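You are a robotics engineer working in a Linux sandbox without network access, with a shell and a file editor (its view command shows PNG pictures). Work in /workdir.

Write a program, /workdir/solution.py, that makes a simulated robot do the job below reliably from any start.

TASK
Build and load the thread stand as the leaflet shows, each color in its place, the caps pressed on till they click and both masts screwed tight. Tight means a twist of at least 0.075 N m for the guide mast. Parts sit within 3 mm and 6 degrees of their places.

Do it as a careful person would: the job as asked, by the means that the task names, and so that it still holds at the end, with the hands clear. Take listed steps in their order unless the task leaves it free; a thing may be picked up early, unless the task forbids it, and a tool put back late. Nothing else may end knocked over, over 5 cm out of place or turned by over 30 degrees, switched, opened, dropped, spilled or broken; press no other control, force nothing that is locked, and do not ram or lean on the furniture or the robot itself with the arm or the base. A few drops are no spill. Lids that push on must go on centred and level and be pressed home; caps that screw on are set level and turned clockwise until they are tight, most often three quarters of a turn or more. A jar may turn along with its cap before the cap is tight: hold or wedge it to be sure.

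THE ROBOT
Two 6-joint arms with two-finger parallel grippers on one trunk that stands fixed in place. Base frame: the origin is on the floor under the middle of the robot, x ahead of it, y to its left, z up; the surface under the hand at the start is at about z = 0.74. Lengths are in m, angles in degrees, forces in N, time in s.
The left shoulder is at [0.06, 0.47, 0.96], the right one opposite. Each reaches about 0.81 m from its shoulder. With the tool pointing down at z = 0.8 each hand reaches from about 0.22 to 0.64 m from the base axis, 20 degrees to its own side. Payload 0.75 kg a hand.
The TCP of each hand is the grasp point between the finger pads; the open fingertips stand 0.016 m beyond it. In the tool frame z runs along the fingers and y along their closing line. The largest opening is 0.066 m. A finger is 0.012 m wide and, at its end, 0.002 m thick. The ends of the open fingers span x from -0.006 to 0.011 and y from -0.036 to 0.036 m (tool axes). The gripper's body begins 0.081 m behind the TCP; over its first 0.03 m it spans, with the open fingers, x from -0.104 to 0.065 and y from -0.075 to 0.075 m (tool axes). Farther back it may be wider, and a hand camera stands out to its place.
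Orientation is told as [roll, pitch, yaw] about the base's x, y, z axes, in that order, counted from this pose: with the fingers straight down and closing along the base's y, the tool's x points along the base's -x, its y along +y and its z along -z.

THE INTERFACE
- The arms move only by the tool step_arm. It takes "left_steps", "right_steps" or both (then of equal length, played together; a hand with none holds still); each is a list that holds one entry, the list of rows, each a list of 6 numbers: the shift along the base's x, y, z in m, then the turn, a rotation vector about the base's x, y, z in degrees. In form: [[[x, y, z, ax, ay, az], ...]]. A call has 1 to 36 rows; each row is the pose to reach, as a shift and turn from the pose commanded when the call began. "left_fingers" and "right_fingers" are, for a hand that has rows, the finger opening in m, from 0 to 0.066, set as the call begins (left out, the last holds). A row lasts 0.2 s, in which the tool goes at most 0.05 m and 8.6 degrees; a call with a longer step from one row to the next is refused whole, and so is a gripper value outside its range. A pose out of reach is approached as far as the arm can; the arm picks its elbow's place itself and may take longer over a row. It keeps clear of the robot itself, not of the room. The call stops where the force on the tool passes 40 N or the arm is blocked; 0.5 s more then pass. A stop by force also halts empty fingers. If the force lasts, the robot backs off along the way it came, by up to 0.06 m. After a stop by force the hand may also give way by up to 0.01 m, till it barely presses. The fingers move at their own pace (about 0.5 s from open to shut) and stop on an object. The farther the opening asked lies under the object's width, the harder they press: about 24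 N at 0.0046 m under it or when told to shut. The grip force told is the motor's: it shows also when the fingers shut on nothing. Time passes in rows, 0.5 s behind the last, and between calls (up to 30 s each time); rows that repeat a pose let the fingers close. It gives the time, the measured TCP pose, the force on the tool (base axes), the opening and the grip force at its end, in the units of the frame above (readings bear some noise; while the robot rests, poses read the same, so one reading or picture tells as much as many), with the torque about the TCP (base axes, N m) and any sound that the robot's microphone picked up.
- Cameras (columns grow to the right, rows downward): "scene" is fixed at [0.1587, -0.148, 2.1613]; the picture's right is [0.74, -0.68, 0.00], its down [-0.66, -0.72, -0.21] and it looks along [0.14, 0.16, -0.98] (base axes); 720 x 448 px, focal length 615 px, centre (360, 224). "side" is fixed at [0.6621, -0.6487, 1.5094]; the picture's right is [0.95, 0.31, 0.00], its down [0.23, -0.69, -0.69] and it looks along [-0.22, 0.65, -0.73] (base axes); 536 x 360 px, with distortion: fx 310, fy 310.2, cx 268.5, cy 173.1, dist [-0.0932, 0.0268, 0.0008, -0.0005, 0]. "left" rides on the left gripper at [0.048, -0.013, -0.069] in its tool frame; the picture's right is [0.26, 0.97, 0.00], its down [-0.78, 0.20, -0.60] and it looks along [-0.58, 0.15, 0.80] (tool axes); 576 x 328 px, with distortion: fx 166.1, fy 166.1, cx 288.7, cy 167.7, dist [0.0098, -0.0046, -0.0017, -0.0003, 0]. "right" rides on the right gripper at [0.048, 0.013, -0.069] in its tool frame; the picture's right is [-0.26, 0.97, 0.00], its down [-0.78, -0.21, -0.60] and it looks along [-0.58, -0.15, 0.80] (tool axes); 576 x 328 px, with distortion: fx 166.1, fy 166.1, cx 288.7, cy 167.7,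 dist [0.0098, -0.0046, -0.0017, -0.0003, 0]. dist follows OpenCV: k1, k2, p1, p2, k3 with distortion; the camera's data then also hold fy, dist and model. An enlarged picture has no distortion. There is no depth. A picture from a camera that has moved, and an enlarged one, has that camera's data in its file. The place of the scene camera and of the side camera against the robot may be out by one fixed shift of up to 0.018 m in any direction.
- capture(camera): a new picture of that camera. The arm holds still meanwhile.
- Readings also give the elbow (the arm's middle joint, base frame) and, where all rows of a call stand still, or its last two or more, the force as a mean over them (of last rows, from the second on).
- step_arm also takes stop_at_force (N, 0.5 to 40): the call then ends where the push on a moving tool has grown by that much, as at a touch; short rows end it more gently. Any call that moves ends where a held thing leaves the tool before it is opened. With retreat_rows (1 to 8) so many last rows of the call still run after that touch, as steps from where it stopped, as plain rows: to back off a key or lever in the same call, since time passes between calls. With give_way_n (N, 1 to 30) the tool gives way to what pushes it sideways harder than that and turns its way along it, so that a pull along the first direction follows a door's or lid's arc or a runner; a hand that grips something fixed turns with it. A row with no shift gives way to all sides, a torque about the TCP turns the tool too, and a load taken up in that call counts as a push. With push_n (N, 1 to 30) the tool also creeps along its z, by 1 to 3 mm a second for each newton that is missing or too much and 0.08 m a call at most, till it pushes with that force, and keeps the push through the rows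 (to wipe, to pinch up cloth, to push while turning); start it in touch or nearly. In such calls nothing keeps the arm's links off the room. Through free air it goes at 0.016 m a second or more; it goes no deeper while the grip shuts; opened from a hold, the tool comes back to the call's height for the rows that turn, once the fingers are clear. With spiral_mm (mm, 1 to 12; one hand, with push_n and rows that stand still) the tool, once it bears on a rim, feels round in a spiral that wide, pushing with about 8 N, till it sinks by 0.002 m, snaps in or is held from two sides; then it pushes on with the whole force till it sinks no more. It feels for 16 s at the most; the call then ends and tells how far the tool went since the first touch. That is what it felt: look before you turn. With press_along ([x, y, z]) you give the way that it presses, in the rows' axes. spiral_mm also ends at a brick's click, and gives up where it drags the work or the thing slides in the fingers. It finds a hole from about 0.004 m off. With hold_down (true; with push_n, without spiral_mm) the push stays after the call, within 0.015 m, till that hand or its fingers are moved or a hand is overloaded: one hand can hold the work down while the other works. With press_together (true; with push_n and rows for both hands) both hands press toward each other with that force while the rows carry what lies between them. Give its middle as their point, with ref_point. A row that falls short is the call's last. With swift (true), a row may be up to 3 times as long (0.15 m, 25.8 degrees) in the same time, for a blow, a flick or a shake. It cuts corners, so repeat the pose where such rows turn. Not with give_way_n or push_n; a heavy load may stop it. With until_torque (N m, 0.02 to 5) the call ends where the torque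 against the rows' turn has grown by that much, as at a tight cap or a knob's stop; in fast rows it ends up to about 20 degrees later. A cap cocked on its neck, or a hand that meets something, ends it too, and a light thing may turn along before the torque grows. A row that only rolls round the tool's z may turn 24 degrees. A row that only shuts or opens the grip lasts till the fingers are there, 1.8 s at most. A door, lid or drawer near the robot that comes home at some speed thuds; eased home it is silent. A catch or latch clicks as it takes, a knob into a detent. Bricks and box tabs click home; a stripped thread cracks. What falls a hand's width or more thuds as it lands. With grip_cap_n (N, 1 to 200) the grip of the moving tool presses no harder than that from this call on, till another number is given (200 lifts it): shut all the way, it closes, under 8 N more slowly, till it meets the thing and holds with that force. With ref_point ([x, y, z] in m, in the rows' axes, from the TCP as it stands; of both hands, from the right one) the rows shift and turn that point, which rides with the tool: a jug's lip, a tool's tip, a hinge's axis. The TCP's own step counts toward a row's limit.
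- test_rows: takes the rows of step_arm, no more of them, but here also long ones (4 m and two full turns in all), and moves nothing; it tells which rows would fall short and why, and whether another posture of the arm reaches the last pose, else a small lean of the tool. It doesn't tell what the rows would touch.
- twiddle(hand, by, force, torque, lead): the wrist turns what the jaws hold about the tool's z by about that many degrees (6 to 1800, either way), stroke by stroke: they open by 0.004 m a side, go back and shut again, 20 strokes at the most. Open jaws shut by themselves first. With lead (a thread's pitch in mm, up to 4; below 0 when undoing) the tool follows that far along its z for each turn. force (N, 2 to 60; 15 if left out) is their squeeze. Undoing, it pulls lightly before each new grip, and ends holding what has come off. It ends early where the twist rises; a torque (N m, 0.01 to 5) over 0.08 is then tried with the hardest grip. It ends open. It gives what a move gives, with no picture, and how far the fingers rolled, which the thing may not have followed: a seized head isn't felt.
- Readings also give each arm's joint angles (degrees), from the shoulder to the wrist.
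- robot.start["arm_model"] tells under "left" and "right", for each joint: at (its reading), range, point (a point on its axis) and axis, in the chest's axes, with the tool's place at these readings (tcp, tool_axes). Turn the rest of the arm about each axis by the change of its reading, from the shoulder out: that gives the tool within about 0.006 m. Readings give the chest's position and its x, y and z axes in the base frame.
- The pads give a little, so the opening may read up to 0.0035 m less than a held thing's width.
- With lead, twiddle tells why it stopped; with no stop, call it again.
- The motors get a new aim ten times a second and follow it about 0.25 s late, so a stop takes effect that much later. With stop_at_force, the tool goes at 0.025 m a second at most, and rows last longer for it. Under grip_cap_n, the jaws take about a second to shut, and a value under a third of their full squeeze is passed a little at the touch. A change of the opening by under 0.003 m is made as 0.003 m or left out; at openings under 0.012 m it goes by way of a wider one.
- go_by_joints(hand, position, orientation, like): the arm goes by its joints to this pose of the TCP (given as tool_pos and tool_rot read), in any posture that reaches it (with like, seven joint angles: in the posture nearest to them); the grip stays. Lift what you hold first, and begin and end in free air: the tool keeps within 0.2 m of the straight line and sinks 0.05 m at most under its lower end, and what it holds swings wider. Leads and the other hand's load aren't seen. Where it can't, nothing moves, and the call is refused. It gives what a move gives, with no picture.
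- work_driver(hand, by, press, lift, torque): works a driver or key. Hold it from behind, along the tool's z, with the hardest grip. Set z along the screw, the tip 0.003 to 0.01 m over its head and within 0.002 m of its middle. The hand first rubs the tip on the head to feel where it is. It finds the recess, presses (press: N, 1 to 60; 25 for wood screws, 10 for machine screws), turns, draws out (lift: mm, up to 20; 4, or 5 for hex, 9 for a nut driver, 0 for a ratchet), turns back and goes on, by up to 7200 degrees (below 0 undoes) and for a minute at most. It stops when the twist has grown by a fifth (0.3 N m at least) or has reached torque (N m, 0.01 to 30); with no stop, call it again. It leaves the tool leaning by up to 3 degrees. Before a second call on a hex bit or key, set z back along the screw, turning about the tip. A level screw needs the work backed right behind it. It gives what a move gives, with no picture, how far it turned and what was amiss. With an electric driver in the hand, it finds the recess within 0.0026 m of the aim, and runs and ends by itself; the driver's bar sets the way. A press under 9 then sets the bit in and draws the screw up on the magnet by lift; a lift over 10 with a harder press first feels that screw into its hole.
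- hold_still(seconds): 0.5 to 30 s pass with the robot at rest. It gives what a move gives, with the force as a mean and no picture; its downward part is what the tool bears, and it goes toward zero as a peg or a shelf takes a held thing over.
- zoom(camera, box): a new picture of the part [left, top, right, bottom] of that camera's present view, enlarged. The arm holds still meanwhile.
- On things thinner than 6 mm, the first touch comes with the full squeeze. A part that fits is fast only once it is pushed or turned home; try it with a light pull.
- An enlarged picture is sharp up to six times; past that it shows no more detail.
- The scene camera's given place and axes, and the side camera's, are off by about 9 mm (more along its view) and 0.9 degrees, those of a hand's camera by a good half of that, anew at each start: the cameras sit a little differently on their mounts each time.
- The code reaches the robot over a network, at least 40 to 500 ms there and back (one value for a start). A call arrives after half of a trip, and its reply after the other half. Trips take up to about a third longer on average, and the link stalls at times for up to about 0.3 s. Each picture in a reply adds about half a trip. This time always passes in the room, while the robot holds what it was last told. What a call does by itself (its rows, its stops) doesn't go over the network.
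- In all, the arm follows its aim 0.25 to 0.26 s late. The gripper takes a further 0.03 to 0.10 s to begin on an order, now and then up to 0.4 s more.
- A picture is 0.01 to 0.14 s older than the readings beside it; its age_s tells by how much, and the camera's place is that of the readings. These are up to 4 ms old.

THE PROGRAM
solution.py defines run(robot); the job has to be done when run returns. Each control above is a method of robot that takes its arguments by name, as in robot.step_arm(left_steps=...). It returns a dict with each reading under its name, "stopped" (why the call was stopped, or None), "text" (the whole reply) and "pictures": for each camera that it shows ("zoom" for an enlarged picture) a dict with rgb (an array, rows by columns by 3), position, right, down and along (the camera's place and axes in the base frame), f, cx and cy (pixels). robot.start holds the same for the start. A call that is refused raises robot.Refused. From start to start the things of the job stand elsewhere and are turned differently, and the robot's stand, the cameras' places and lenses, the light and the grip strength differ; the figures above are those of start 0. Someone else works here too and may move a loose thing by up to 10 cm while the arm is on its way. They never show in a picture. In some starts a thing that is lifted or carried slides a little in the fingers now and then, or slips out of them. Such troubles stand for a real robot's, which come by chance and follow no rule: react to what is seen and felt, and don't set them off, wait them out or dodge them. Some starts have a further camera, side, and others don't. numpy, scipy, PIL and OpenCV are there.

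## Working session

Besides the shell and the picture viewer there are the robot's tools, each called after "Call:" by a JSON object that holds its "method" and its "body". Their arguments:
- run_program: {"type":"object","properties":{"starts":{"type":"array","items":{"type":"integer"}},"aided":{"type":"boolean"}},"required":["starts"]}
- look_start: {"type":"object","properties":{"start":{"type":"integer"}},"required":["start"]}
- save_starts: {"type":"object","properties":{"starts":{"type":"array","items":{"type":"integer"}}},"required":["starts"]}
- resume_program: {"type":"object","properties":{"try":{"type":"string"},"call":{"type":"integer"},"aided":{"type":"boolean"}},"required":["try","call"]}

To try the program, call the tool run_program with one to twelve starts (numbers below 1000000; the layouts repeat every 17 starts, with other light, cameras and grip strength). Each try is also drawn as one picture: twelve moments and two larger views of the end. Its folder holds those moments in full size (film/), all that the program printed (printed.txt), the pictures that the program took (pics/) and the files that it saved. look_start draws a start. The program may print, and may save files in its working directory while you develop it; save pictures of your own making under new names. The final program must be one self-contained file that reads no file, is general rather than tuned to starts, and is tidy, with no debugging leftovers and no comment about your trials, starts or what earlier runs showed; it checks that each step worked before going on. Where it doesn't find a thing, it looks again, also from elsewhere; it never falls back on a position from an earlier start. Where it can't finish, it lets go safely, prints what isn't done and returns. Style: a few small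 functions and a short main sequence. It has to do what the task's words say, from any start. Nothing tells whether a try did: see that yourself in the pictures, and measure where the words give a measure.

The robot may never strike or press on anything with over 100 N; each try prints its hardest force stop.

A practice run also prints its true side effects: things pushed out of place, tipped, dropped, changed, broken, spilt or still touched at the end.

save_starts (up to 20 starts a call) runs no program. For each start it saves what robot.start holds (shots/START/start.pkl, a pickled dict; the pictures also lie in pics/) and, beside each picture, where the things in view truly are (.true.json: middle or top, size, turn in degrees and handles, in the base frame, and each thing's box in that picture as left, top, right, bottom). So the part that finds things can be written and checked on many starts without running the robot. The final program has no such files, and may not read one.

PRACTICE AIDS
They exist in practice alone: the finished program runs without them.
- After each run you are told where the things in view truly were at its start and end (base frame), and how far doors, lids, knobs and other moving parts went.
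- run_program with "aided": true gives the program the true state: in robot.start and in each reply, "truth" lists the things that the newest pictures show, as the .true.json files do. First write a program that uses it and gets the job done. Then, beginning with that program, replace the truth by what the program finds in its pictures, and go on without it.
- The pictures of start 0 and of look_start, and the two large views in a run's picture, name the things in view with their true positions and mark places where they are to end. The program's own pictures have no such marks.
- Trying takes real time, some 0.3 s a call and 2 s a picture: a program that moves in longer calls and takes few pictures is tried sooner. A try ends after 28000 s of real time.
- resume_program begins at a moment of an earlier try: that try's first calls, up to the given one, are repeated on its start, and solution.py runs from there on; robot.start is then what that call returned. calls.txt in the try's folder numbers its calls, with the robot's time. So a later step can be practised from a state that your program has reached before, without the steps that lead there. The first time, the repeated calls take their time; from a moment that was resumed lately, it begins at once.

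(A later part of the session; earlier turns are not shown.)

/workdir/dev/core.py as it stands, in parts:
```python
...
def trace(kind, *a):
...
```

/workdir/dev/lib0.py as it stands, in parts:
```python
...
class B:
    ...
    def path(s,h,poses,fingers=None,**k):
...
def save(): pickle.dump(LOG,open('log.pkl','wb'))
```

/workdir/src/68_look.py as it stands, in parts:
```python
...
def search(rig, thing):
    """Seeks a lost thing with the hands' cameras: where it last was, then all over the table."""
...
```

Call:
{"method": "run_program", "body": {"starts": [156,157,158,159,160,161,162,163,164,165,166,167]}}

```text
start 156: the program ran to its end; ended at 1712 s after 848 calls; force stops 0; side effects: none; picture: runs/043_start156/film.png
truly, at the start (base frame, m): thread stand base middle [0.473, -0.047, 0.759], turned -90.0 degrees; cone pin middle [0.49, -0.255, 0.791], turned -91.0 degrees; cone seat middle [0.433, 0.23, 0.756], turned 53.0 degrees; thread cone middle [0.36, -0.009, 0.775], turned 12.0 degrees; cone pin middle [0.489, -0.305, 0.791], turned -91.0 degrees; cone seat middle [0.388, 0.341, 0.756], turned -22.0 degrees; thread cone middle [0.582, 0.299, 0.775], turned 3.0 degrees; cone pin middle [0.489, -0.355, 0.791], turned -91.0 degrees; cone seat middle [0.309, 0.239, 0.756], turned -41.0 degrees; thread cone middle [0.46, 0.435, 0.775], turned 47.0 degrees; spool pin middle [0.44, -0.279, 0.784], turned -91.0 degrees; thread reel middle [0.515, 0.296, 0.765], turned -108.0 degrees; spool pin middle [0.439, -0.329, 0.784], turned -91.0 degrees; thread reel middle [0.343, 0.165, 0.765], turned 139.0 degrees; wound bobbin middle [0.317, -0.355, 0.746], turned -176.0 degrees; thread guide middle [0.616, -0.02, 0.756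], turned -78.0 degrees
truly, at the end (base frame, m): thread stand base middle [0.469, -0.041, 0.759], turned -88.0 degrees; cone pin middle [0.502, 0.03, 0.793], turned 5.0 degrees; cone seat middle [0.508, -0.11, 0.778], turned -29.0 degrees; thread cone middle [0.502, 0.029, 0.801], turned 67.0 degrees; cone pin middle [0.504, -0.04, 0.793], turned -35.0 degrees; cone seat middle [0.502, 0.03, 0.778], turned -88.0 degrees; thread cone middle [0.505, -0.039, 0.801], turned 13.0 degrees; cone pin middle [0.507, -0.11, 0.793], turned -29.0 degrees; cone seat middle [0.505, -0.04, 0.778], turned 0.0 degrees; thread cone middle [0.508, -0.11, 0.801], turned -60.0 degrees; spool pin middle [0.432, 0.027, 0.786], turned -13.0 degrees; thread reel middle [0.432, 0.027, 0.787], turned -135.0 degrees; spool pin middle [0.437, -0.113, 0.786], turned -74.0 degrees; thread reel middle [0.438, -0.113, 0.787], turned 111.0 degrees; wound bobbin middle [0.435, -0.043, 0.768], turned -163.0 degrees; thread guide middle [0.504, -0.04, 0.927], turned -88.0 degrees
Trying again, as the yellow cone is not where it was.

start 157: the program ran to its end; ended at 1573 s after 877 calls; force stops 0; side effects: none; picture: runs/043_start157/film.png
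truly, at the start (base frame, m): thread stand base middle [0.475, -0.008, 0.759], turned 89.0 degrees; cone pin middle [0.503, -0.23, 0.791], turned -95.0 degrees; cone seat middle [0.324, -0.126, 0.756], turned 158.0 degrees; thread cone middle [0.35, 0.433, 0.775], turned -129.0 degrees; cone pin middle [0.499, -0.28, 0.791], turned -95.0 degrees; cone seat middle [0.56, 0.476, 0.756], turned -155.0 degrees; thread cone middle [0.515, 0.275, 0.775], turned -5.0 degrees; cone pin middle [0.495, -0.33, 0.791], turned -95.0 degrees; cone seat middle [0.302, 0.202, 0.756], turned -23.0 degrees; thread cone middle [0.385, 0.291, 0.775], turned -9.0 degrees; spool pin middle [0.451, -0.251, 0.784], turned -95.0 degrees; thread reel middle [0.581, 0.391, 0.765], turned -177.0 degrees; spool pin middle [0.447, -0.301, 0.784], turned -95.0 degrees; thread reel middle [0.584, 0.18, 0.765], turned -104.0 degrees; wound bobbin middle [0.675, -0.215, 0.746], turned 77.0 degrees; thread guide middle [0.617, -0.019, 0.756], turned -80.0 degrees
truly, at the end (base frame, m): thread stand base middle [0.468, -0.007, 0.759], turned 89.0 degrees; cone pin middle [0.434, 0.064, 0.793], turned -30.0 degrees; cone seat middle [0.433, -0.077, 0.778], turned -146.0 degrees; thread cone middle [0.433, -0.077, 0.801], turned -163.0 degrees; cone pin middle [0.433, -0.007, 0.793], turned -38.0 degrees; cone seat middle [0.434, 0.064, 0.778], turned 148.0 degrees; thread cone middle [0.433, -0.008, 0.801], turned -67.0 degrees; cone pin middle [0.432, -0.077, 0.793], turned -46.0 degrees; cone seat middle [0.433, -0.007, 0.778], turned 34.0 degrees; thread cone middle [0.434, 0.064, 0.801], turned -60.0 degrees; spool pin middle [0.504, 0.062, 0.786], turned -18.0 degrees; thread reel middle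 [0.502, -0.078, 0.787], turned 143.0 degrees; spool pin middle [0.502, -0.078, 0.786], turned -107.0 degrees; thread reel middle [0.503, 0.062, 0.787], turned -99.0 degrees; wound bobbin middle [0.503, -0.008, 0.768], turned 135.0 degrees; thread guide middle [0.433, -0.006, 0.927], turned -91.0 degrees
Trying again, as the seat does not sit in its place.
Trying again, as the guide does not sit in its place.

start 158: the program ran to its end; ended at 1758 s after 946 calls; force stops 0; side effects: none; picture: runs/043_start158/film.png
truly, at the start (base frame, m): thread stand base middle [0.47, -0.112, 0.759], turned -90.0 degrees; cone pin middle [0.49, -0.344, 0.791], turned -92.0 degrees; cone seat middle [0.389, 0.142, 0.756], turned -122.0 degrees; thread cone middle [0.651, 0.109, 0.775], turned 107.0 degrees; cone pin middle [0.489, -0.394, 0.791], turned -92.0 degrees; cone seat middle [0.351, 0.22, 0.756], turned 94.0 degrees; thread cone middle [0.499, 0.18, 0.775], turned 117.0 degrees; cone pin middle [0.487, -0.444, 0.791], turned -92.0 degrees; cone seat middle [0.565, 0.304, 0.756], turned 52.0 degrees; thread cone middle [0.467, 0.095, 0.775], turned 151.0 degrees; spool pin middle [0.44, -0.367, 0.784], turned -92.0 degrees; thread reel middle [0.312, 0.357, 0.765], turned 6.0 degrees; spool pin middle [0.438, -0.417, 0.784], turned -92.0 degrees; thread reel middle [0.615, 0.206, 0.765], turned 52.0 degrees; wound bobbin middle [0.686, -0.35, 0.746], turned 55.0 degrees; thread guide middle [0.616, -0.084, 0.756], turned -105.0 degrees
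truly, at the end (base frame, m): thread stand base middle [0.468, -0.11, 0.759], turned -89.0 degrees; cone pin middle [0.501, -0.039, 0.793], turned -29.0 degrees; cone seat middle [0.504, -0.179, 0.778], turned -161.0 degrees; thread cone middle [0.502, -0.04, 0.801], turned 82.0 degrees; cone pin middle [0.503, -0.109, 0.793], turned -44.0 degrees; cone seat middle [0.503, -0.109, 0.778], turned 161.0 degrees; thread cone middle [0.502, -0.11, 0.801], turned 72.0 degrees; cone pin middle [0.504, -0.179, 0.793], turned -45.0 degrees; cone seat middle [0.502, -0.039, 0.778], turned 66.0 degrees; thread cone middle [0.505, -0.18, 0.801], turned -178.0 degrees; spool pin middle [0.432, -0.041, 0.786], turned -49.0 degrees; thread reel middle [0.432, -0.041, 0.787], turned -10.0 degrees; spool pin middle [0.434, -0.181, 0.786], turned -74.0 degrees; thread reel middle [0.435, -0.181, 0.787], turned -3.0 degrees; wound bobbin middle [0.433, -0.11, 0.768], turned 52.0 degrees; thread guide middle [0.502, -0.108, 0.927], turned -89.0 degrees
Trying again, as the left arm was held up (it fell short).
Trying again, as the green reel is not where it was.
Trying again, as the green reel is not where it was.
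Trying again, as the green reel does not sit in its place.

start 159: the program ran to its end; ended at 1563 s after 801 calls; force stops 0; side effects: none; picture: runs/043_start159/film.png
truly, at the start (base frame, m): thread stand base middle [0.471, -0.091, 0.759], turned -87.0 degrees; cone pin middle [0.443, -0.293, 0.791], turned -73.0 degrees; cone seat middle [0.333, 0.167, 0.756], turned -47.0 degrees; thread cone middle [0.715, 0.135, 0.775], turned -92.0 degrees; cone pin middle [0.458, -0.341, 0.791], turned -73.0 degrees; cone seat middle [0.314, 0.026, 0.756], turned -49.0 degrees; thread cone middle [0.565, 0.257, 0.775], turned -136.0 degrees; cone pin middle [0.472, -0.389, 0.791], turned -73.0 degrees; cone seat middle [0.489, 0.392, 0.756], turned 170.0 degrees; thread cone middle [0.352, 0.333, 0.775], turned -111.0 degrees; spool pin middle [0.403, -0.331, 0.784], turned -73.0 degrees; thread reel middle [0.634, 0.131, 0.765], turned -159.0 degrees; spool pin middle [0.417, -0.379, 0.784], turned -73.0 degrees; thread reel middle [0.357, -0.175, 0.765], turned -83.0 degrees; wound bobbin middle [0.296, -0.139, 0.746], turned -19.0 degrees; thread guide middle [0.604, -0.09, 0.756], turned -91.0 degrees
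truly, at the end (base frame, m): thread stand base middle [0.464, -0.094, 0.759], turned -89.0 degrees; cone pin middle [0.497, -0.023, 0.793], turned -13.0 degrees; cone seat middle [0.499, -0.092, 0.778], turned -114.0 degrees; thread cone middle [0.497, -0.024, 0.801], turned -141.0 degrees; cone pin middle [0.499, -0.093, 0.793], turned -37.0 degrees; cone seat middle [0.501, -0.162, 0.778], turned -76.0 degrees; thread cone middle [0.499, -0.093, 0.801], turned -132.0 degrees; cone pin middle [0.501, -0.162, 0.793], turned -44.0 degrees; cone seat middle [0.498, -0.023, 0.778], turned 131.0 degrees; thread cone middle [0.501, -0.162, 0.801], turned -166.0 degrees; spool pin middle [0.427, -0.025, 0.786], turned -41.0 degrees; thread reel middle [0.427, -0.025, 0.787], turned 173.0 degrees; spool pin middle [0.43, -0.165, 0.786], turned -68.0 degrees; thread reel middle [0.431, -0.165, 0.787], turned -82.0 degrees; wound bobbin middle [0.429, -0.094, 0.768], turned -42.0 degrees; thread guide middle [0.498, -0.092, 0.927], turned -89.0 degrees

start 160: the program ran to its end; ended at 1886 s after 869 calls; force stops 0; side effects: none; picture: runs/043_start160/film.png
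truly, at the start (base frame, m): thread stand base middle [0.47, 0.038, 0.759], turned -96.0 degrees; cone pin middle [0.535, -0.167, 0.791], turned -83.0 degrees; cone seat middle [0.619, 0.351, 0.756], turned 0.0 degrees; thread cone middle [0.314, 0.063, 0.775], turned -85.0 degrees; cone pin middle [0.541, -0.217, 0.791], turned -83.0 degrees; cone seat middle [0.385, 0.331, 0.756], turned -37.0 degrees; thread cone middle [0.338, 0.203, 0.775], turned -59.0 degrees; cone pin middle [0.547, -0.267, 0.791], turned -83.0 degrees; cone seat middle [0.352, 0.477, 0.756], turned 51.0 degrees; thread cone middle [0.527, 0.265, 0.775], turned 176.0 degrees; spool pin middle [0.488, -0.198, 0.784], turned -83.0 degrees; thread reel middle [0.709, 0.215, 0.765], turned 89.0 degrees; spool pin middle [0.495, -0.248, 0.784], turned -83.0 degrees; thread reel middle [0.624, 0.242, 0.765], turned 55.0 degrees; wound bobbin middle [0.453, -0.425, 0.746], turned 140.0 degrees; thread guide middle [0.641, -0.033, 0.756], turned -100.0 degrees
truly, at the end (base frame, m): thread stand base middle [0.468, 0.042, 0.759], turned -95.0 degrees; cone pin middle [0.509, 0.108, 0.793], turned 2.0 degrees; cone seat middle [0.503, 0.039, 0.778], turned -12.0 degrees; thread cone middle [0.51, 0.108, 0.801], turned -65.0 degrees; cone pin middle [0.503, 0.039, 0.793], turned -43.0 degrees; cone seat middle [0.497, -0.031, 0.778], turned -29.0 degrees; thread cone middle [0.503, 0.039, 0.801], turned -9.0 degrees; cone pin middle [0.497, -0.031, 0.793], turned -49.0 degrees; cone seat middle [0.509, 0.108, 0.778], turned 57.0 degrees; thread cone middle [0.497, -0.032, 0.801], turned 76.0 degrees; spool pin middle [0.44, 0.114, 0.786], turned -51.0 degrees; thread reel middle [0.44,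 0.114, 0.787], turned 122.0 degrees; spool pin middle [0.427, -0.025, 0.786], turned -59.0 degrees; thread reel middle [0.427, -0.025, 0.787], turned 21.0 degrees; wound bobbin middle [0.434, 0.045, 0.768], turned 131.0 degrees; thread guide middle [0.503, 0.038, 0.927], turned -95.0 degrees
Trying again, as the right arm was held up (stopped in row 11 (right hand): the held thing left the tool; the commanded pose is now the measured one).
Trying again, as the mast does not sit in its place.

start 161: the program ran to its end; ended at 1775 s after 862 calls; force stops 0; side effects: none; picture: runs/043_start161/film.png
truly, at the start (base frame, m): thread stand base middle [0.475, -0.112, 0.759], turned -89.0 degrees; cone pin middle [0.504, -0.313, 0.791], turned -91.0 degrees; cone seat middle [0.322, 0.061, 0.756], turned -141.0 degrees; thread cone middle [0.347, -0.083, 0.775], turned 138.0 degrees; cone pin middle [0.503, -0.363, 0.791], turned -91.0 degrees; cone seat middle [0.405, 0.36, 0.756], turned 118.0 degrees; thread cone middle [0.429, 0.118, 0.775], turned 162.0 degrees; cone pin middle [0.502, -0.413, 0.791], turned -91.0 degrees; cone seat middle [0.354, 0.14, 0.756], turned 63.0 degrees; thread cone middle [0.308, 0.265, 0.775], turned -35.0 degrees; spool pin middle [0.454, -0.337, 0.784], turned -91.0 degrees; thread reel middle [0.542, 0.247, 0.765], turned -25.0 degrees; spool pin middle [0.453, -0.387, 0.784], turned -91.0 degrees; thread reel middle [0.518, 0.093, 0.765], turned -133.0 degrees; wound bobbin middle [0.46, -0.469, 0.746], turned 147.0 degrees; thread guide middle [0.598, -0.085, 0.756], turned -92.0 degrees
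truly, at the end (base frame, m): thread stand base middle [0.477, -0.103, 0.759], turned -89.0 degrees; cone pin middle [0.511, -0.032, 0.793], turned -37.0 degrees; cone seat middle [0.514, -0.172, 0.778], turned 178.0 degrees; thread cone middle [0.511, -0.032, 0.801], turned 153.0 degrees; cone pin middle [0.513, -0.102, 0.793], turned -44.0 degrees; cone seat middle [0.511, -0.032, 0.778], turned 61.0 degrees; thread cone middle [0.514, -0.103, 0.801], turned 94.0 degrees; cone pin middle [0.514, -0.172, 0.793], turned -47.0 degrees; cone seat middle [0.513, -0.102, 0.778], turned 6.0 degrees; thread cone middle [0.514, -0.172, 0.801], turned -32.0 degrees; spool pin middle [0.441, -0.034, 0.786], turned -48.0 degrees; thread reel middle [0.442, -0.034, 0.787], turned -53.0 degrees; spool pin middle [0.444, -0.174, 0.786], turned -71.0 degrees; thread reel middle [0.444, -0.174, 0.787], turned -127.0 degrees; wound bobbin middle [0.443, -0.104, 0.768], turned 156.0 degrees; thread guide middle [0.512, -0.103, 0.927], turned -89.0 degrees

start 162: the program ran to its end; ended at 1573 s after 893 calls; force stops 0; side effects: none; picture: runs/043_start162/film.png
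truly, at the start (base frame, m): thread stand base middle [0.476, -0.072, 0.759], turned -93.0 degrees; cone pin middle [0.5, -0.27, 0.791], turned -90.0 degrees; cone seat middle [0.374, 0.132, 0.756], turned 113.0 degrees; thread cone middle [0.512, 0.202, 0.775], turned 17.0 degrees; cone pin middle [0.5, -0.32, 0.791], turned -90.0 degrees; cone seat middle [0.338, 0.296, 0.756], turned 121.0 degrees; thread cone middle [0.359, 0.38, 0.775], turned 17.0 degrees; cone pin middle [0.5, -0.37, 0.791], turned -90.0 degrees; cone seat middle [0.63, 0.296, 0.756], turned -163.0 degrees; thread cone middle [0.422, 0.225, 0.775], turned -41.0 degrees; spool pin middle [0.45, -0.295, 0.784], turned -90.0 degrees; thread reel middle [0.323, 0.201, 0.765], turned 3.0 degrees; spool pin middle [0.45, -0.345, 0.784], turned -90.0 degrees; thread reel middle [0.45, 0.314, 0.765], turned 121.0 degrees; wound bobbin middle [0.334, -0.292, 0.746], turned 152.0 degrees; thread guide middle [0.62, -0.111, 0.756], turned -94.0 degrees
truly, at the end (base frame, m): thread stand base middle [0.471, -0.071, 0.759], turned -93.0 degrees; cone pin middle [0.51, -0.004, 0.793], turned -32.0 degrees; cone seat middle [0.502, -0.144, 0.778], turned 123.0 degrees; thread cone middle [0.51, -0.005, 0.801], turned 42.0 degrees; cone pin middle [0.506, -0.073, 0.793], turned -47.0 degrees; cone seat middle [0.51, -0.004, 0.778], turned 63.0 degrees; thread cone middle [0.507, -0.073, 0.801], turned -30.0 degrees; cone pin middle [0.502, -0.143, 0.793], turned -49.0 degrees; cone seat middle [0.507, -0.073, 0.778], turned 165.0 degrees; thread cone middle [0.502, -0.144, 0.801], turned -97.0 degrees; spool pin middle [0.441, 0.0, 0.786], turned -36.0 degrees; thread reel middle [0.441, 0.0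, 0.787], turned 14.0 degrees; spool pin middle [0.432, -0.139, 0.786], turned -76.0 degrees; thread reel middle [0.432, -0.14, 0.787], turned 72.0 degrees; wound bobbin middle [0.437, -0.069, 0.768], turned 105.0 degrees; thread guide middle [0.506, -0.073, 0.927], turned -93.0 degrees
Trying again, as the cone pin does not sit in its place.

start 163: the program ran to its end; ended at 1868 s after 815 calls; force stops 0; side effects: none; picture: runs/043_start163/film.png
truly, at the start (base frame, m): thread stand base middle [0.461, -0.058, 0.759], turned -91.0 degrees; cone pin middle [0.46, -0.277, 0.791], turned -87.0 degrees; cone seat middle [0.402, 0.256, 0.756], turned -147.0 degrees; thread cone middle [0.286, 0.247, 0.775], turned -158.0 degrees; cone pin middle [0.463, -0.327, 0.791], turned -87.0 degrees; cone seat middle [0.323, 0.046, 0.756], turned -130.0 degrees; thread cone middle [0.456, 0.162, 0.775], turned 139.0 degrees; cone pin middle [0.465, -0.377, 0.791], turned -87.0 degrees; cone seat middle [0.329, 0.159, 0.756], turned 105.0 degrees; thread cone middle [0.364, 0.463, 0.775], turned -177.0 degrees; spool pin middle [0.411, -0.305, 0.784], turned -87.0 degrees; thread reel middle [0.57, 0.212, 0.765], turned 13.0 degrees; spool pin middle [0.414, -0.355, 0.784], turned -87.0 degrees; thread reel middle [0.502, 0.312, 0.765], turned -127.0 degrees; wound bobbin middle [0.655, -0.35, 0.746], turned 146.0 degrees; thread guide middle [0.605, -0.05, 0.756], turned -90.0 degrees
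truly, at the end (base frame, m): thread stand base middle [0.455, -0.057, 0.759], turned -91.0 degrees; cone pin middle [0.491, 0.013, 0.793], turned -27.0 degrees; cone seat middle [0.491, 0.012, 0.778], turned -136.0 degrees; thread cone middle [0.492, 0.012, 0.801], turned -112.0 degrees; cone pin middle [0.49, -0.057, 0.793], turned -45.0 degrees; cone seat middle [0.49, -0.127, 0.778], turned -160.0 degrees; thread cone middle [0.49, -0.058, 0.801], turned 155.0 degrees; cone pin middle [0.489, -0.127, 0.793], turned -45.0 degrees; cone seat middle [0.49, -0.058, 0.778], turned 50.0 degrees; thread cone middle [0.49, -0.127, 0.801], turned 119.0 degrees; spool pin middle [0.42, 0.013, 0.786], turned -45.0 degrees; thread reel middle [0.421, 0.013, 0.787], turned -13.0 degrees; spool pin middle [0.419, -0.127, 0.786], turned -76.0 degrees; thread reel middle [0.42, -0.127, 0.787], turned -113.0 degrees; wound bobbin middle [0.42, -0.057, 0.768], turned 122.0 degrees; thread guide middle [0.489, -0.057, 0.927], turned -91.0 degrees

start 164: the program ran to its end; ended at 1555 s after 815 calls; force stops 0; side effects: none; picture: runs/043_start164/film.png
truly, at the start (base frame, m): thread stand base middle [0.478, -0.012, 0.759], turned -89.0 degrees; cone pin middle [0.434, -0.219, 0.791], turned -100.0 degrees; cone seat middle [0.313, 0.318, 0.756], turned -86.0 degrees; thread cone middle [0.409, 0.382, 0.775], turned -174.0 degrees; cone pin middle [0.425, -0.268, 0.791], turned -100.0 degrees; cone seat middle [0.356, 0.081, 0.756], turned -49.0 degrees; thread cone middle [0.437, 0.205, 0.775], turned -92.0 degrees; cone pin middle [0.416, -0.317, 0.791], turned -100.0 degrees; cone seat middle [0.356, 0.205, 0.756], turned 122.0 degrees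; thread cone middle [0.501, 0.315, 0.775], turned 166.0 degrees; spool pin middle [0.38, -0.234, 0.784], turned -100.0 degrees; thread reel middle [0.626, 0.375, 0.765], turned -17.0 degrees; spool pin middle [0.371, -0.284, 0.784], turned -100.0 degrees; thread reel middle [0.588, 0.483, 0.765], turned 153.0 degrees; wound bobbin middle [0.3, -0.203, 0.746], turned -169.0 degrees; thread guide middle [0.614, 0.035, 0.756], turned -94.0 degrees
truly, at the end (base frame, m): thread stand base middle [0.475, -0.013, 0.759], turned -89.0 degrees; cone pin middle [0.509, 0.058, 0.793], turned 0.0 degrees; cone seat middle [0.509, 0.058, 0.778], turned -85.0 degrees; thread cone middle [0.51, 0.058, 0.801], turned 168.0 degrees; cone pin middle [0.51, -0.012, 0.793], turned -32.0 degrees; cone seat middle [0.512, -0.081, 0.778], turned -66.0 degrees; thread cone middle [0.512, -0.012, 0.801], turned -50.0 degrees; cone pin middle [0.512, -0.082, 0.793], turned -89.0 degrees; cone seat middle [0.51, -0.012, 0.778], turned 122.0 degrees; thread cone middle [0.513, -0.082, 0.801], turned 94.0 degrees; spool pin middle [0.439, 0.056, 0.786], turned -131.0 degrees; thread reel middle [0.439, 0.056, 0.787], turned -55.0 degrees; spool pin middle [0.442, -0.084, 0.786], turned -74.0 degrees; thread reel middle [0.443, -0.084, 0.787], turned 132.0 degrees; wound bobbin middle [0.441, -0.013, 0.768], turned 110.0 degrees; thread guide middle [0.51, -0.011, 0.927], turned -89.0 degrees

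start 165: the program ran to its end; ended at 1625 s after 816 calls; force stops 0; side effects: none; picture: runs/043_start165/film.png
truly, at the start (base frame, m): thread stand base middle [0.476, 0.024, 0.759], turned -91.0 degrees; cone pin middle [0.503, -0.206, 0.791], turned -90.0 degrees; cone seat middle [0.626, 0.421, 0.756], turned -57.0 degrees; thread cone middle [0.339, 0.173, 0.775], turned -45.0 degrees; cone pin middle [0.503, -0.256, 0.791], turned -90.0 degrees; cone seat middle [0.315, 0.394, 0.756], turned 57.0 degrees; thread cone middle [0.404, 0.393, 0.775], turned -79.0 degrees; cone pin middle [0.503, -0.306, 0.791], turned -90.0 degrees; cone seat middle [0.615, 0.321, 0.756], turned -158.0 degrees; thread cone middle [0.354, -0.02, 0.775], turned 38.0 degrees; spool pin middle [0.453, -0.231, 0.784], turned -90.0 degrees; thread reel middle [0.307, 0.3, 0.765], turned -60.0 degrees; spool pin middle [0.453, -0.281, 0.784], turned -90.0 degrees; thread reel middle [0.694, 0.155, 0.765], turned -102.0 degrees; wound bobbin middle [0.338, -0.289, 0.746], turned -32.0 degrees; thread guide middle [0.604, -0.007, 0.756], turned -91.0 degrees
truly, at the end (base frame, m): thread stand base middle [0.473, 0.024, 0.759], turned -92.0 degrees; cone pin middle [0.51, 0.093, 0.793], turned 14.0 degrees; cone seat middle [0.508, 0.023, 0.778], turned -88.0 degrees; thread cone middle [0.508, 0.023, 0.801], turned -109.0 degrees; cone pin middle [0.508, 0.023, 0.793], turned 1.0 degrees; cone seat middle [0.511, 0.093, 0.778], turned 108.0 degrees; thread cone middle [0.512, 0.094, 0.801], turned -89.0 degrees; cone pin middle [0.506, -0.047, 0.793], turned -87.0 degrees; cone seat middle [0.506, -0.047, 0.778], turned 157.0 degrees; thread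 cone middle [0.507, -0.046, 0.801], turned 53.0 degrees; spool pin middle [0.44, 0.095, 0.786], turned -23.0 degrees; thread reel middle [0.44, 0.095, 0.787], turned -68.0 degrees; spool pin middle [0.436, -0.045, 0.786], turned -78.0 degrees; thread reel middle [0.436, -0.045, 0.787], turned -110.0 degrees; wound bobbin middle [0.438, 0.026, 0.768], turned -29.0 degrees; thread guide middle [0.507, 0.024, 0.927], turned -92.0 degrees
Trying again, as the red cone is not where it was.

start 166: the program ran to its end; ended at 1929 s after 990 calls; force stops 0; side effects: none; picture: runs/043_start166/film.png
truly, at the start (base frame, m): thread stand base middle [0.519, -0.019, 0.759], turned -91.0 degrees; cone pin middle [0.446, -0.289, 0.791], turned -99.0 degrees; cone seat middle [0.378, 0.105, 0.756], turned -80.0 degrees; thread cone middle [0.537, 0.362, 0.775], turned 11.0 degrees; cone pin middle [0.438, -0.338, 0.791], turned -99.0 degrees; cone seat middle [0.376, 0.35, 0.756], turned -9.0 degrees; thread cone middle [0.358, 0.268, 0.775], turned 167.0 degrees; cone pin middle [0.43, -0.388, 0.791], turned -99.0 degrees; cone seat middle [0.439, 0.219, 0.756], turned 163.0 degrees; thread cone middle [0.363, -0.017, 0.775], turned 65.0 degrees; spool pin middle [0.393, -0.306, 0.784], turned -99.0 degrees; thread reel middle [0.681, 0.153, 0.765], turned 76.0 degrees; spool pin middle [0.385, -0.355, 0.784], turned -99.0 degrees; thread reel middle [0.599, 0.224, 0.765], turned 152.0 degrees; wound bobbin middle [0.398, -0.489, 0.746], turned 124.0 degrees; thread guide middle [0.647, -0.118, 0.756], turned -86.0 degrees
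truly, at the end (base frame, m): 
Trying again, as the green reel does not sit in its place.
Trying again, as the green reel does not sit in its place.
Trying again, as the right arm was held up (stopped in row 6 (right hand): the held thing left the tool; the commanded pose is now the measured one).
Trying again, as the fingers missed the guide.
Trying again, as no hand can bring the guide to its place.
Trying again, as no hand can bring the guide to its place.
Trying again, as no hand can bring the guide to its place.
Trying again, as no hand can bring the guide to its place.
Giving up, as no hand can bring the guide to its place. Not in place: guide.

start 167: the program ran to its end; ended at 1813 s after 930 calls; force stops 0; side effects: none; picture: runs/043_start167/film.png
truly, at the start (base frame, m): thread stand base middle [0.509, -0.17, 0.759], turned -86.0 degrees; cone pin middle [0.55, -0.37, 0.791], turned -90.0 degrees; cone seat middle [0.515, 0.088, 0.756], turned -167.0 degrees; thread cone middle [0.579, 0.201, 0.775], turned 46.0 degrees; cone pin middle [0.55, -0.42, 0.791], turned -90.0 degrees; cone seat middle [0.382, 0.015, 0.756], turned 73.0 degrees; thread cone middle [0.622, 0.125, 0.775], turned 114.0 degrees; cone pin middle [0.55, -0.47, 0.791], turned -90.0 degrees; cone seat middle [0.402, 0.134, 0.756], turned 57.0 degrees; thread cone middle [0.397, 0.288, 0.775], turned -129.0 degrees; spool pin middle [0.5, -0.395, 0.784], turned -90.0 degrees; thread reel middle [0.618, 0.021, 0.765], turned 77.0 degrees; spool pin middle [0.5, -0.445, 0.784], turned -90.0 degrees; thread reel middle [0.421, 0.205, 0.765], turned 20.0 degrees; wound bobbin middle [0.648, -0.374, 0.746], turned -146.0 degrees; thread guide middle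 [0.697, -0.132, 0.756], turned -99.0 degrees
truly, at the end (base frame, m): thread stand base middle [0.503, -0.17, 0.759], turned -84.0 degrees; cone pin middle [0.531, -0.097, 0.793], turned -58.0 degrees; cone seat middle [0.537, -0.166, 0.778], turned 170.0 degrees; thread cone middle [0.532, -0.096, 0.801], turned 48.0 degrees; cone pin middle [0.537, -0.166, 0.793], turned -41.0 degrees; cone seat middle [0.545, -0.236, 0.778], turned 39.0 degrees; thread cone middle [0.537, -0.166, 0.801], turned 106.0 degrees; cone pin middle [0.545, -0.236, 0.793], turned -50.0 degrees; cone seat middle [0.531, -0.097, 0.778], turned 82.0 degrees; thread cone middle [0.546, -0.235, 0.801], turned -137.0 degrees; spool pin middle [0.462, -0.104, 0.786], turned -63.0 degrees; thread reel middle [0.462, -0.104, 0.787], turned 77.0 degrees; spool pin middle [0.475, -0.243, 0.786], turned -74.0 degrees; thread reel middle [0.476, -0.243, 0.787], turned -22.0 degrees; wound bobbin middle [0.468, -0.173, 0.768], turned -151.0 degrees; thread guide middle [0.538, -0.166, 0.927], turned -84.0 degrees
Trying again, as the guide does not sit in its place.
```

View /workdir/runs/043_start166/film.png

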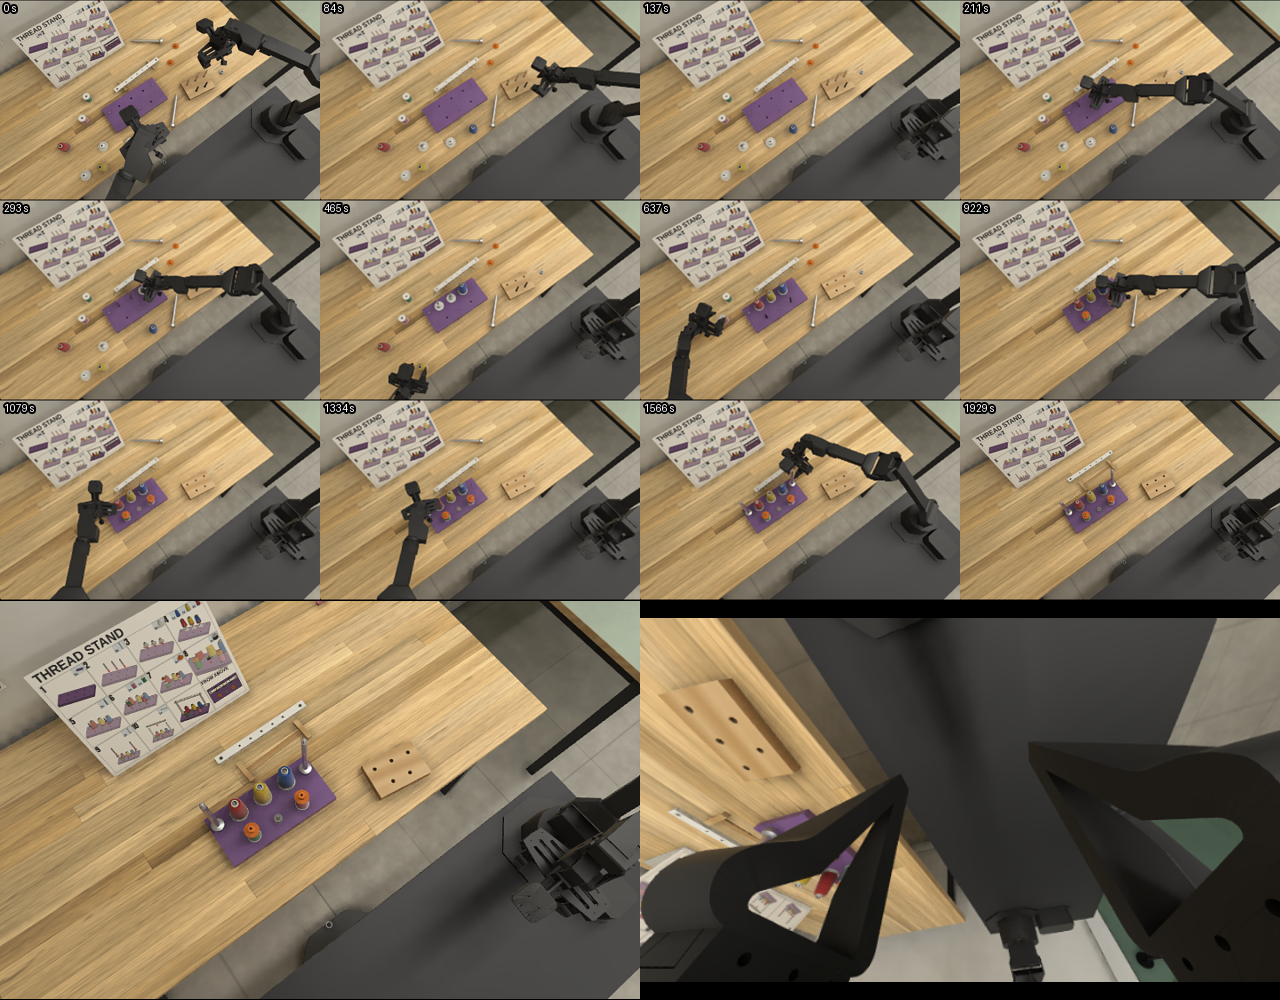

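```bash
cd /workdir; ls runs/043_start166/film | head -20; tail -150 runs/043_start166/calls.txt | cut -c1-170 | grep -v zoom | head -90; cat dev/mont.py
```

```text
00_0s.png
01_84s.png
02_137s.png
03_211s.png
04_293s.png
05_465s.png
06_637s.png
07_922s.png
08_1079s.png
09_1334s.png
10_1566s.png
11_1929s.png
841 1666.3 s step_arm
842 1667.9 s step_arm
843 1673.1 s step_arm
845 1674.9 s step_arm
846 1676.4 s step_arm
847 1681.4 s step_arm
848 1682.9 s step_arm
849 1688.2 s step_arm
851 1689.9 s step_arm
852 1691.4 s step_arm
853 1696.4 s step_arm
854 1697.9 s step_arm
855 1702.9 s step_arm
857 1704.9 s step_arm
858 1706.4 s step_arm
859 1711.3 s step_arm
860 1712.9 s step_arm
861 1717.9 s step_arm
863 1719.8 s step_arm
864 1721.3 s step_arm
865 1726.3 s step_arm
866 1727.8 s step_arm
867 1731.6 s step_arm
869 1733.3 s step_arm
870 1734.8 s step_arm
871 1736.1 s step_arm
872 1737.4 s step_arm
873 1739.0 s step_arm
874 1740.3 s step_arm
875 1741.8 s step_arm
876 1743.3 s step_arm
877 1745.6 s step_arm
879 1747.3 s step_arm
880 1748.6 s step_arm
881 1749.9 s step_arm
882 1751.2 s step_arm
883 1752.6 s step_arm
884 1754.0 s step_arm
885 1755.3 s step_arm
886 1757.2 s step_arm
889 1765.7 s step_arm
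891 1767.8 s step_arm
893 1770.2 s step_arm
894 1771.7 s step_arm
895 1774.3 s step_arm
896 1775.6 s step_arm
897 1777.1 s step_arm
898 1778.6 s step_arm
899 1785.8 s step_arm
909 1796.6 s step_arm
911 1800.6 s step_arm
913 1808.1 s step_arm
915 1810.2 s step_arm
917 1812.3 s step_arm
918 1814.2 s step_arm
919 1815.8 s step_arm
920 1823.3 s step_arm
930 1834.6 s step_arm
932 1839.4 s step_arm
934 1846.9 s step_arm
944 1855.0 s step_arm
946 1860.3 s step_arm
948 1867.6 s step_arm
958 1875.4 s step_arm
960 1880.6 s step_arm
962 1888.4 s step_arm
972 1896.5 s step_arm
974 1901.5 s step_arm
976 1908.7 s step_arm
986 1916.5 s step_arm
988 1921.5 s step_arm
990 1928.5 s step_arm
import sys
from PIL import Image
# mont.py out cols scale files...
out,cols,scale=sys.argv[1],int(sys.argv[2]),float(sys.argv[3])
ims=[Image.open(f).convert('RGB') for f in sys.argv[4:]]
ims=[i.resize((int(i.width*scale),int(i.height*scale)),Image.LANCZOS) for i in ims]
w=max(i.width for i in ims);h=max(i.height for i in ims)
rows=(len(ims)+cols-1)//cols
M=Image.new('RGB',(w*cols,h*rows))
for k,i in enumerate(ims): M.paste(i,((k%cols)*w,(k//cols)*h))
M.save(out)
```

```bash
cd /workdir/runs/043_start166; tail -110 calls.txt | head -42 | tr '\n' ';'; echo; python - <<'E'
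import glob,os
z=sorted(glob.glob('pics/*_zoom.png'),key=lambda f:int(os.path.basename(f).split('_')[0]))
calls=[l.split() for l in open('calls.txt') if 'zoom' in l]
print(len(z),len(calls))
m={int(c[0]):f for c,f in zip(calls,z)}
sel=[m[c] for c in (890,892,910,912,914,916,931,933,945)if c in m]
print(sel)
os.system('python /workdir/dev/mont.py /tmp/m.png 3 0.75 '+' '.join(sel))
E
```

```text
881 1749.9 s step_arm;882 1751.2 s step_arm;883 1752.6 s step_arm;884 1754.0 s step_arm;885 1755.3 s step_arm;886 1757.2 s step_arm;887 1757.4 s zoom;888 1758.1 s zoom;889 1765.7 s step_arm;890 1765.9 s zoom;891 1767.8 s step_arm;892 1768.1 s zoom;893 1770.2 s step_arm;894 1771.7 s step_arm;895 1774.3 s step_arm;896 1775.6 s step_arm;897 1777.1 s step_arm;898 1778.6 s step_arm;899 1785.8 s step_arm;900 1786.0 s zoom;901 1786.3 s zoom;902 1786.7 s zoom;903 1787.0 s zoom;904 1787.3 s zoom;905 1787.6 s zoom;906 1787.9 s zoom;907 1788.2 s zoom;908 1788.6 s zoom;909 1796.6 s step_arm;910 1796.8 s zoom;911 1800.6 s step_arm;912 1800.8 s zoom;913 1808.1 s step_arm;914 1808.3 s zoom;915 1810.2 s step_arm;916 1810.5 s zoom;917 1812.3 s step_arm;918 1814.2 s step_arm;919 1815.8 s step_arm;920 1823.3 s step_arm;921 1823.5 s zoom;922 1823.9 s zoom;
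419 419
['pics/951_zoom.png', 'pics/953_zoom.png', 'pics/971_zoom.png', 'pics/973_zoom.png', 'pics/975_zoom.png', 'pics/977_zoom.png', 'pics/993_zoom.png', 'pics/995_zoom.png', 'pics/1007_zoom.png']
```

View /tmp/m.png

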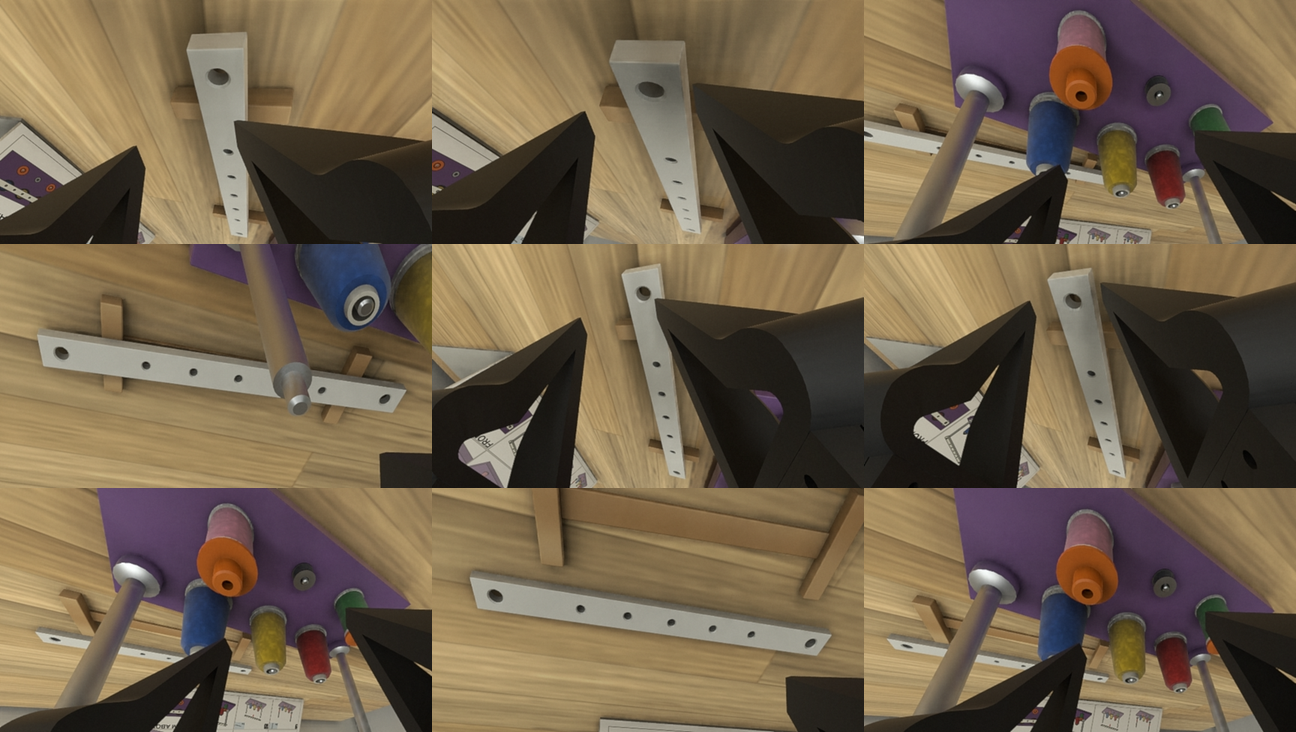

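```bash
cd /workdir; cat > dev/ends.py <<'E'
import sys,glob,os
fs=[]
for d in sorted(glob.glob('/workdir/runs/%s_start*'%sys.argv[1])):
    z=sorted(glob.glob(d+'/pics/*_zoom.png'),key=lambda f:int(os.path.basename(f).split('_')[0])); fs.append(z[-1])
os.system('python /workdir/dev/mont.py /tmp/m.png 3 0.65 '+' '.join(fs))
E
python dev/ends.py 043
```

```text
(no output)
```

View /tmp/m.png

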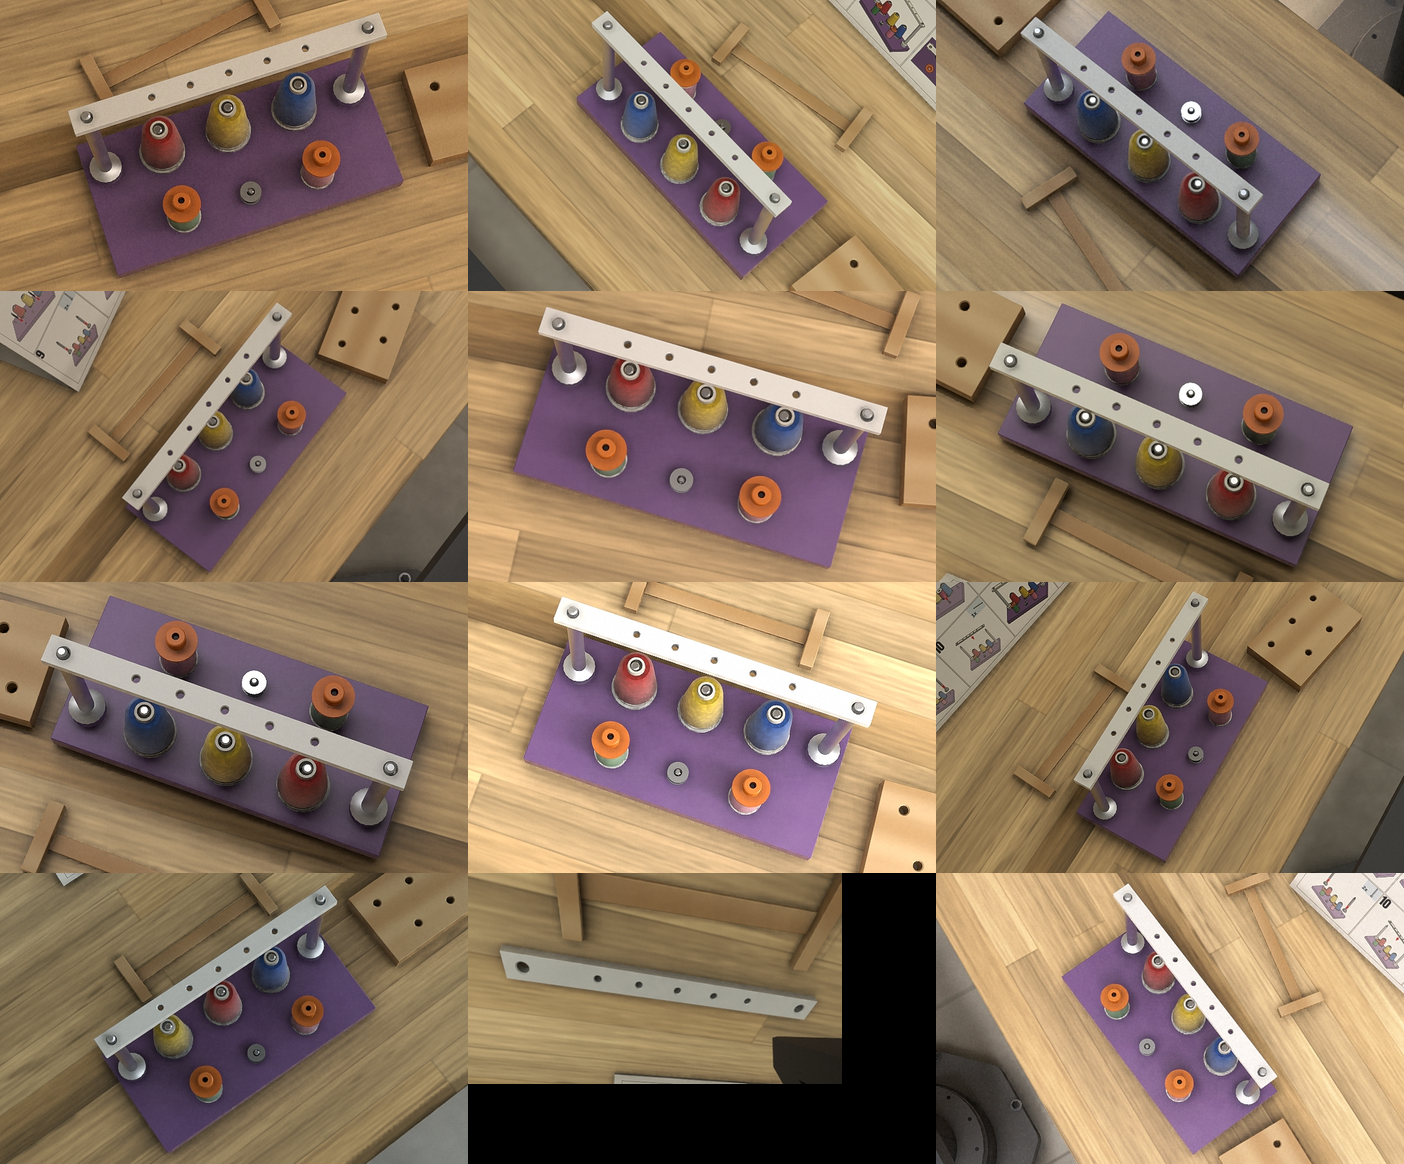

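```bash
cd /workdir/runs/043_start165; find . -maxdepth 1 | head -20; cat > /workdir/dev/zm.py <<'E'
"zm.py run cols scale calls... : montage of the zooms of these calls (a-b ranges)"
import glob,os,sys
d='/workdir/runs/'+sys.argv[1]
z=sorted(glob.glob(d+'/pics/*_zoom.png'),key=lambda f:int(os.path.basename(f).split('_')[0]))
calls=[l.split() for l in open(d+'/calls.txt') if 'zoom' in l]
m={int(c[0]):f for c,f in zip(calls,z)}
want=[]
for a in sys.argv[4:]:
    lo,_,hi=a.partition('-'); want+=[c for c in range(int(lo),int(hi or lo)+1) if c in m]
print(want)
from PIL import Image, ImageDraw
cols,scale=int(sys.argv[2]),float(sys.argv[3]); w,h=int(576*scale),int(328*scale)
M=Image.new('RGB',(w*cols,h*((len(want)+cols-1)//cols)))
for k,c in enumerate(want):
    i=Image.open(m[c]).convert('RGB').resize((w,h),Image.LANCZOS); ImageDraw.Draw(i).text((3,3),str(c),fill=(0,255,255)); M.paste(i,((k%cols)*w,(k//cols)*h))
M.save('/tmp/m.png')
E
awk '{print $1, $4}' calls.txt | sed -n 1,330p | awk '{printf "%s%s", ($2=="zoom"?"z":"."), (NR%50==0?" "NR"\n":"")}'; echo; python /workdir/dev/zm.py 043_start165 5 0.45 28-60
```

```text
.
./film
./calls.txt
./solution.py
./printed.txt
./pics
./film.png
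..zzzzzzzzz.zz.z.z..zz.z.z.z..z.z.z..z..z.z.z..z.z 50
..z.z...z.zz.zz.zz...zz.z.z...z.zz.zz.zz...zz.z.z. 100
..z.zz.zz...zz...zz..z.z...z.zz.zz.zz.zz...zz.z.z. 150
..z.zz.zz.zz...zz...z.z...z...zz.zz.zz.zz...zz..z. 200
z...z.zz.zz.zz...zz..z.zzzzzzzzz.z.z.z.z...z.zz.zz 250
.zz.zz.zz...zz.z.z...z.zz.zz.zz...zz....z.z...z... 300
zz.zz.zz...zz.z.z...z.zz.zz.zz
[28, 31, 33, 35, 38, 41, 43, 45, 48, 50, 53, 55, 59]
```

View /tmp/m.png

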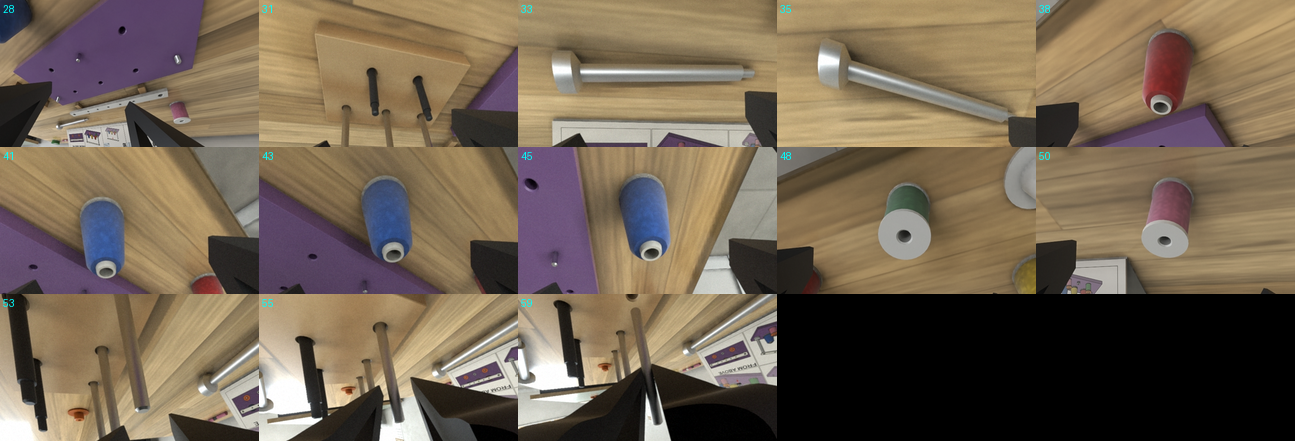

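```bash
cd /workdir; cat runs/043_start165/pics/003_zoom.json 2>/dev/null | head -c 600; echo; (cd runs/043_start165/pics; ls | sort -n | head -24 | tr '\n' ' '); echo; grep -h " hue \|^hue" runs/04[0-2]_start*/trace.txt runs/039_start*/trace.txt runs/03[5-8]_start*/trace.txt 2>/dev/null | head -3; python - <<'E'
import glob,re,numpy as np
A={'cone':[], 'reel':[]}
for f in glob.glob('/workdir/runs/0[34]*_start*/trace.txt'):
    for l in open(f):
        m=re.search(r'hue (cone|reel) \[(.*)\]',l)
        if m:
            v=np.array([float(x) for x in m[2].split()]).reshape(-1,2); A[m[1]].append(np.sort(np.degrees(np.arctan2(v[:,1],v[:,0]))))
for k,a in A.items():
    a=np.array(a); print(k,len(a)); print(np.percentile(a,[0,2,50,98,100],axis=0).round())
E
```

```text
000_left.json 000_left.png 000_right.json 000_right.png 000_scene.json 000_scene.png 000_side.json 000_side.png 004_zoom.json 004_zoom.png 005_zoom.json 005_zoom.png 006_zoom.json 006_zoom.png 007_zoom.json 007_zoom.png 008_zoom.json 008_zoom.png 009_zoom.json 009_zoom.png 010_zoom.json 010_zoom.png 011_zoom.json 011_zoom.png 
#42 hue cone [ 0.19 -0.98  0.73  0.68  0.07  1.  ]
#46 hue reel [-0.68  0.74  0.89  0.46]
#44 hue cone [ 0.74  0.67  0.11 -0.99  0.05  1.  ]Traceback (most recent call last):
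  File "<stdin>", line 9, in <module>
ValueError: setting an array element with a sequence. The requested array has an inhomogeneous shape after 1 dimensions. The detected shape was (80,) + inhomogeneous part.
```

Call:
{"method": "save_starts", "body": {"starts": [165,166]}}

```text
shots/165: start.pkl, pics/000_scene.true.json, pics/000_right.true.json, pics/000_left.true.json, pics/000_side.true.json
shots/166: start.pkl, pics/000_scene.true.json, pics/000_right.true.json, pics/000_left.true.json, pics/000_side.true.json
```

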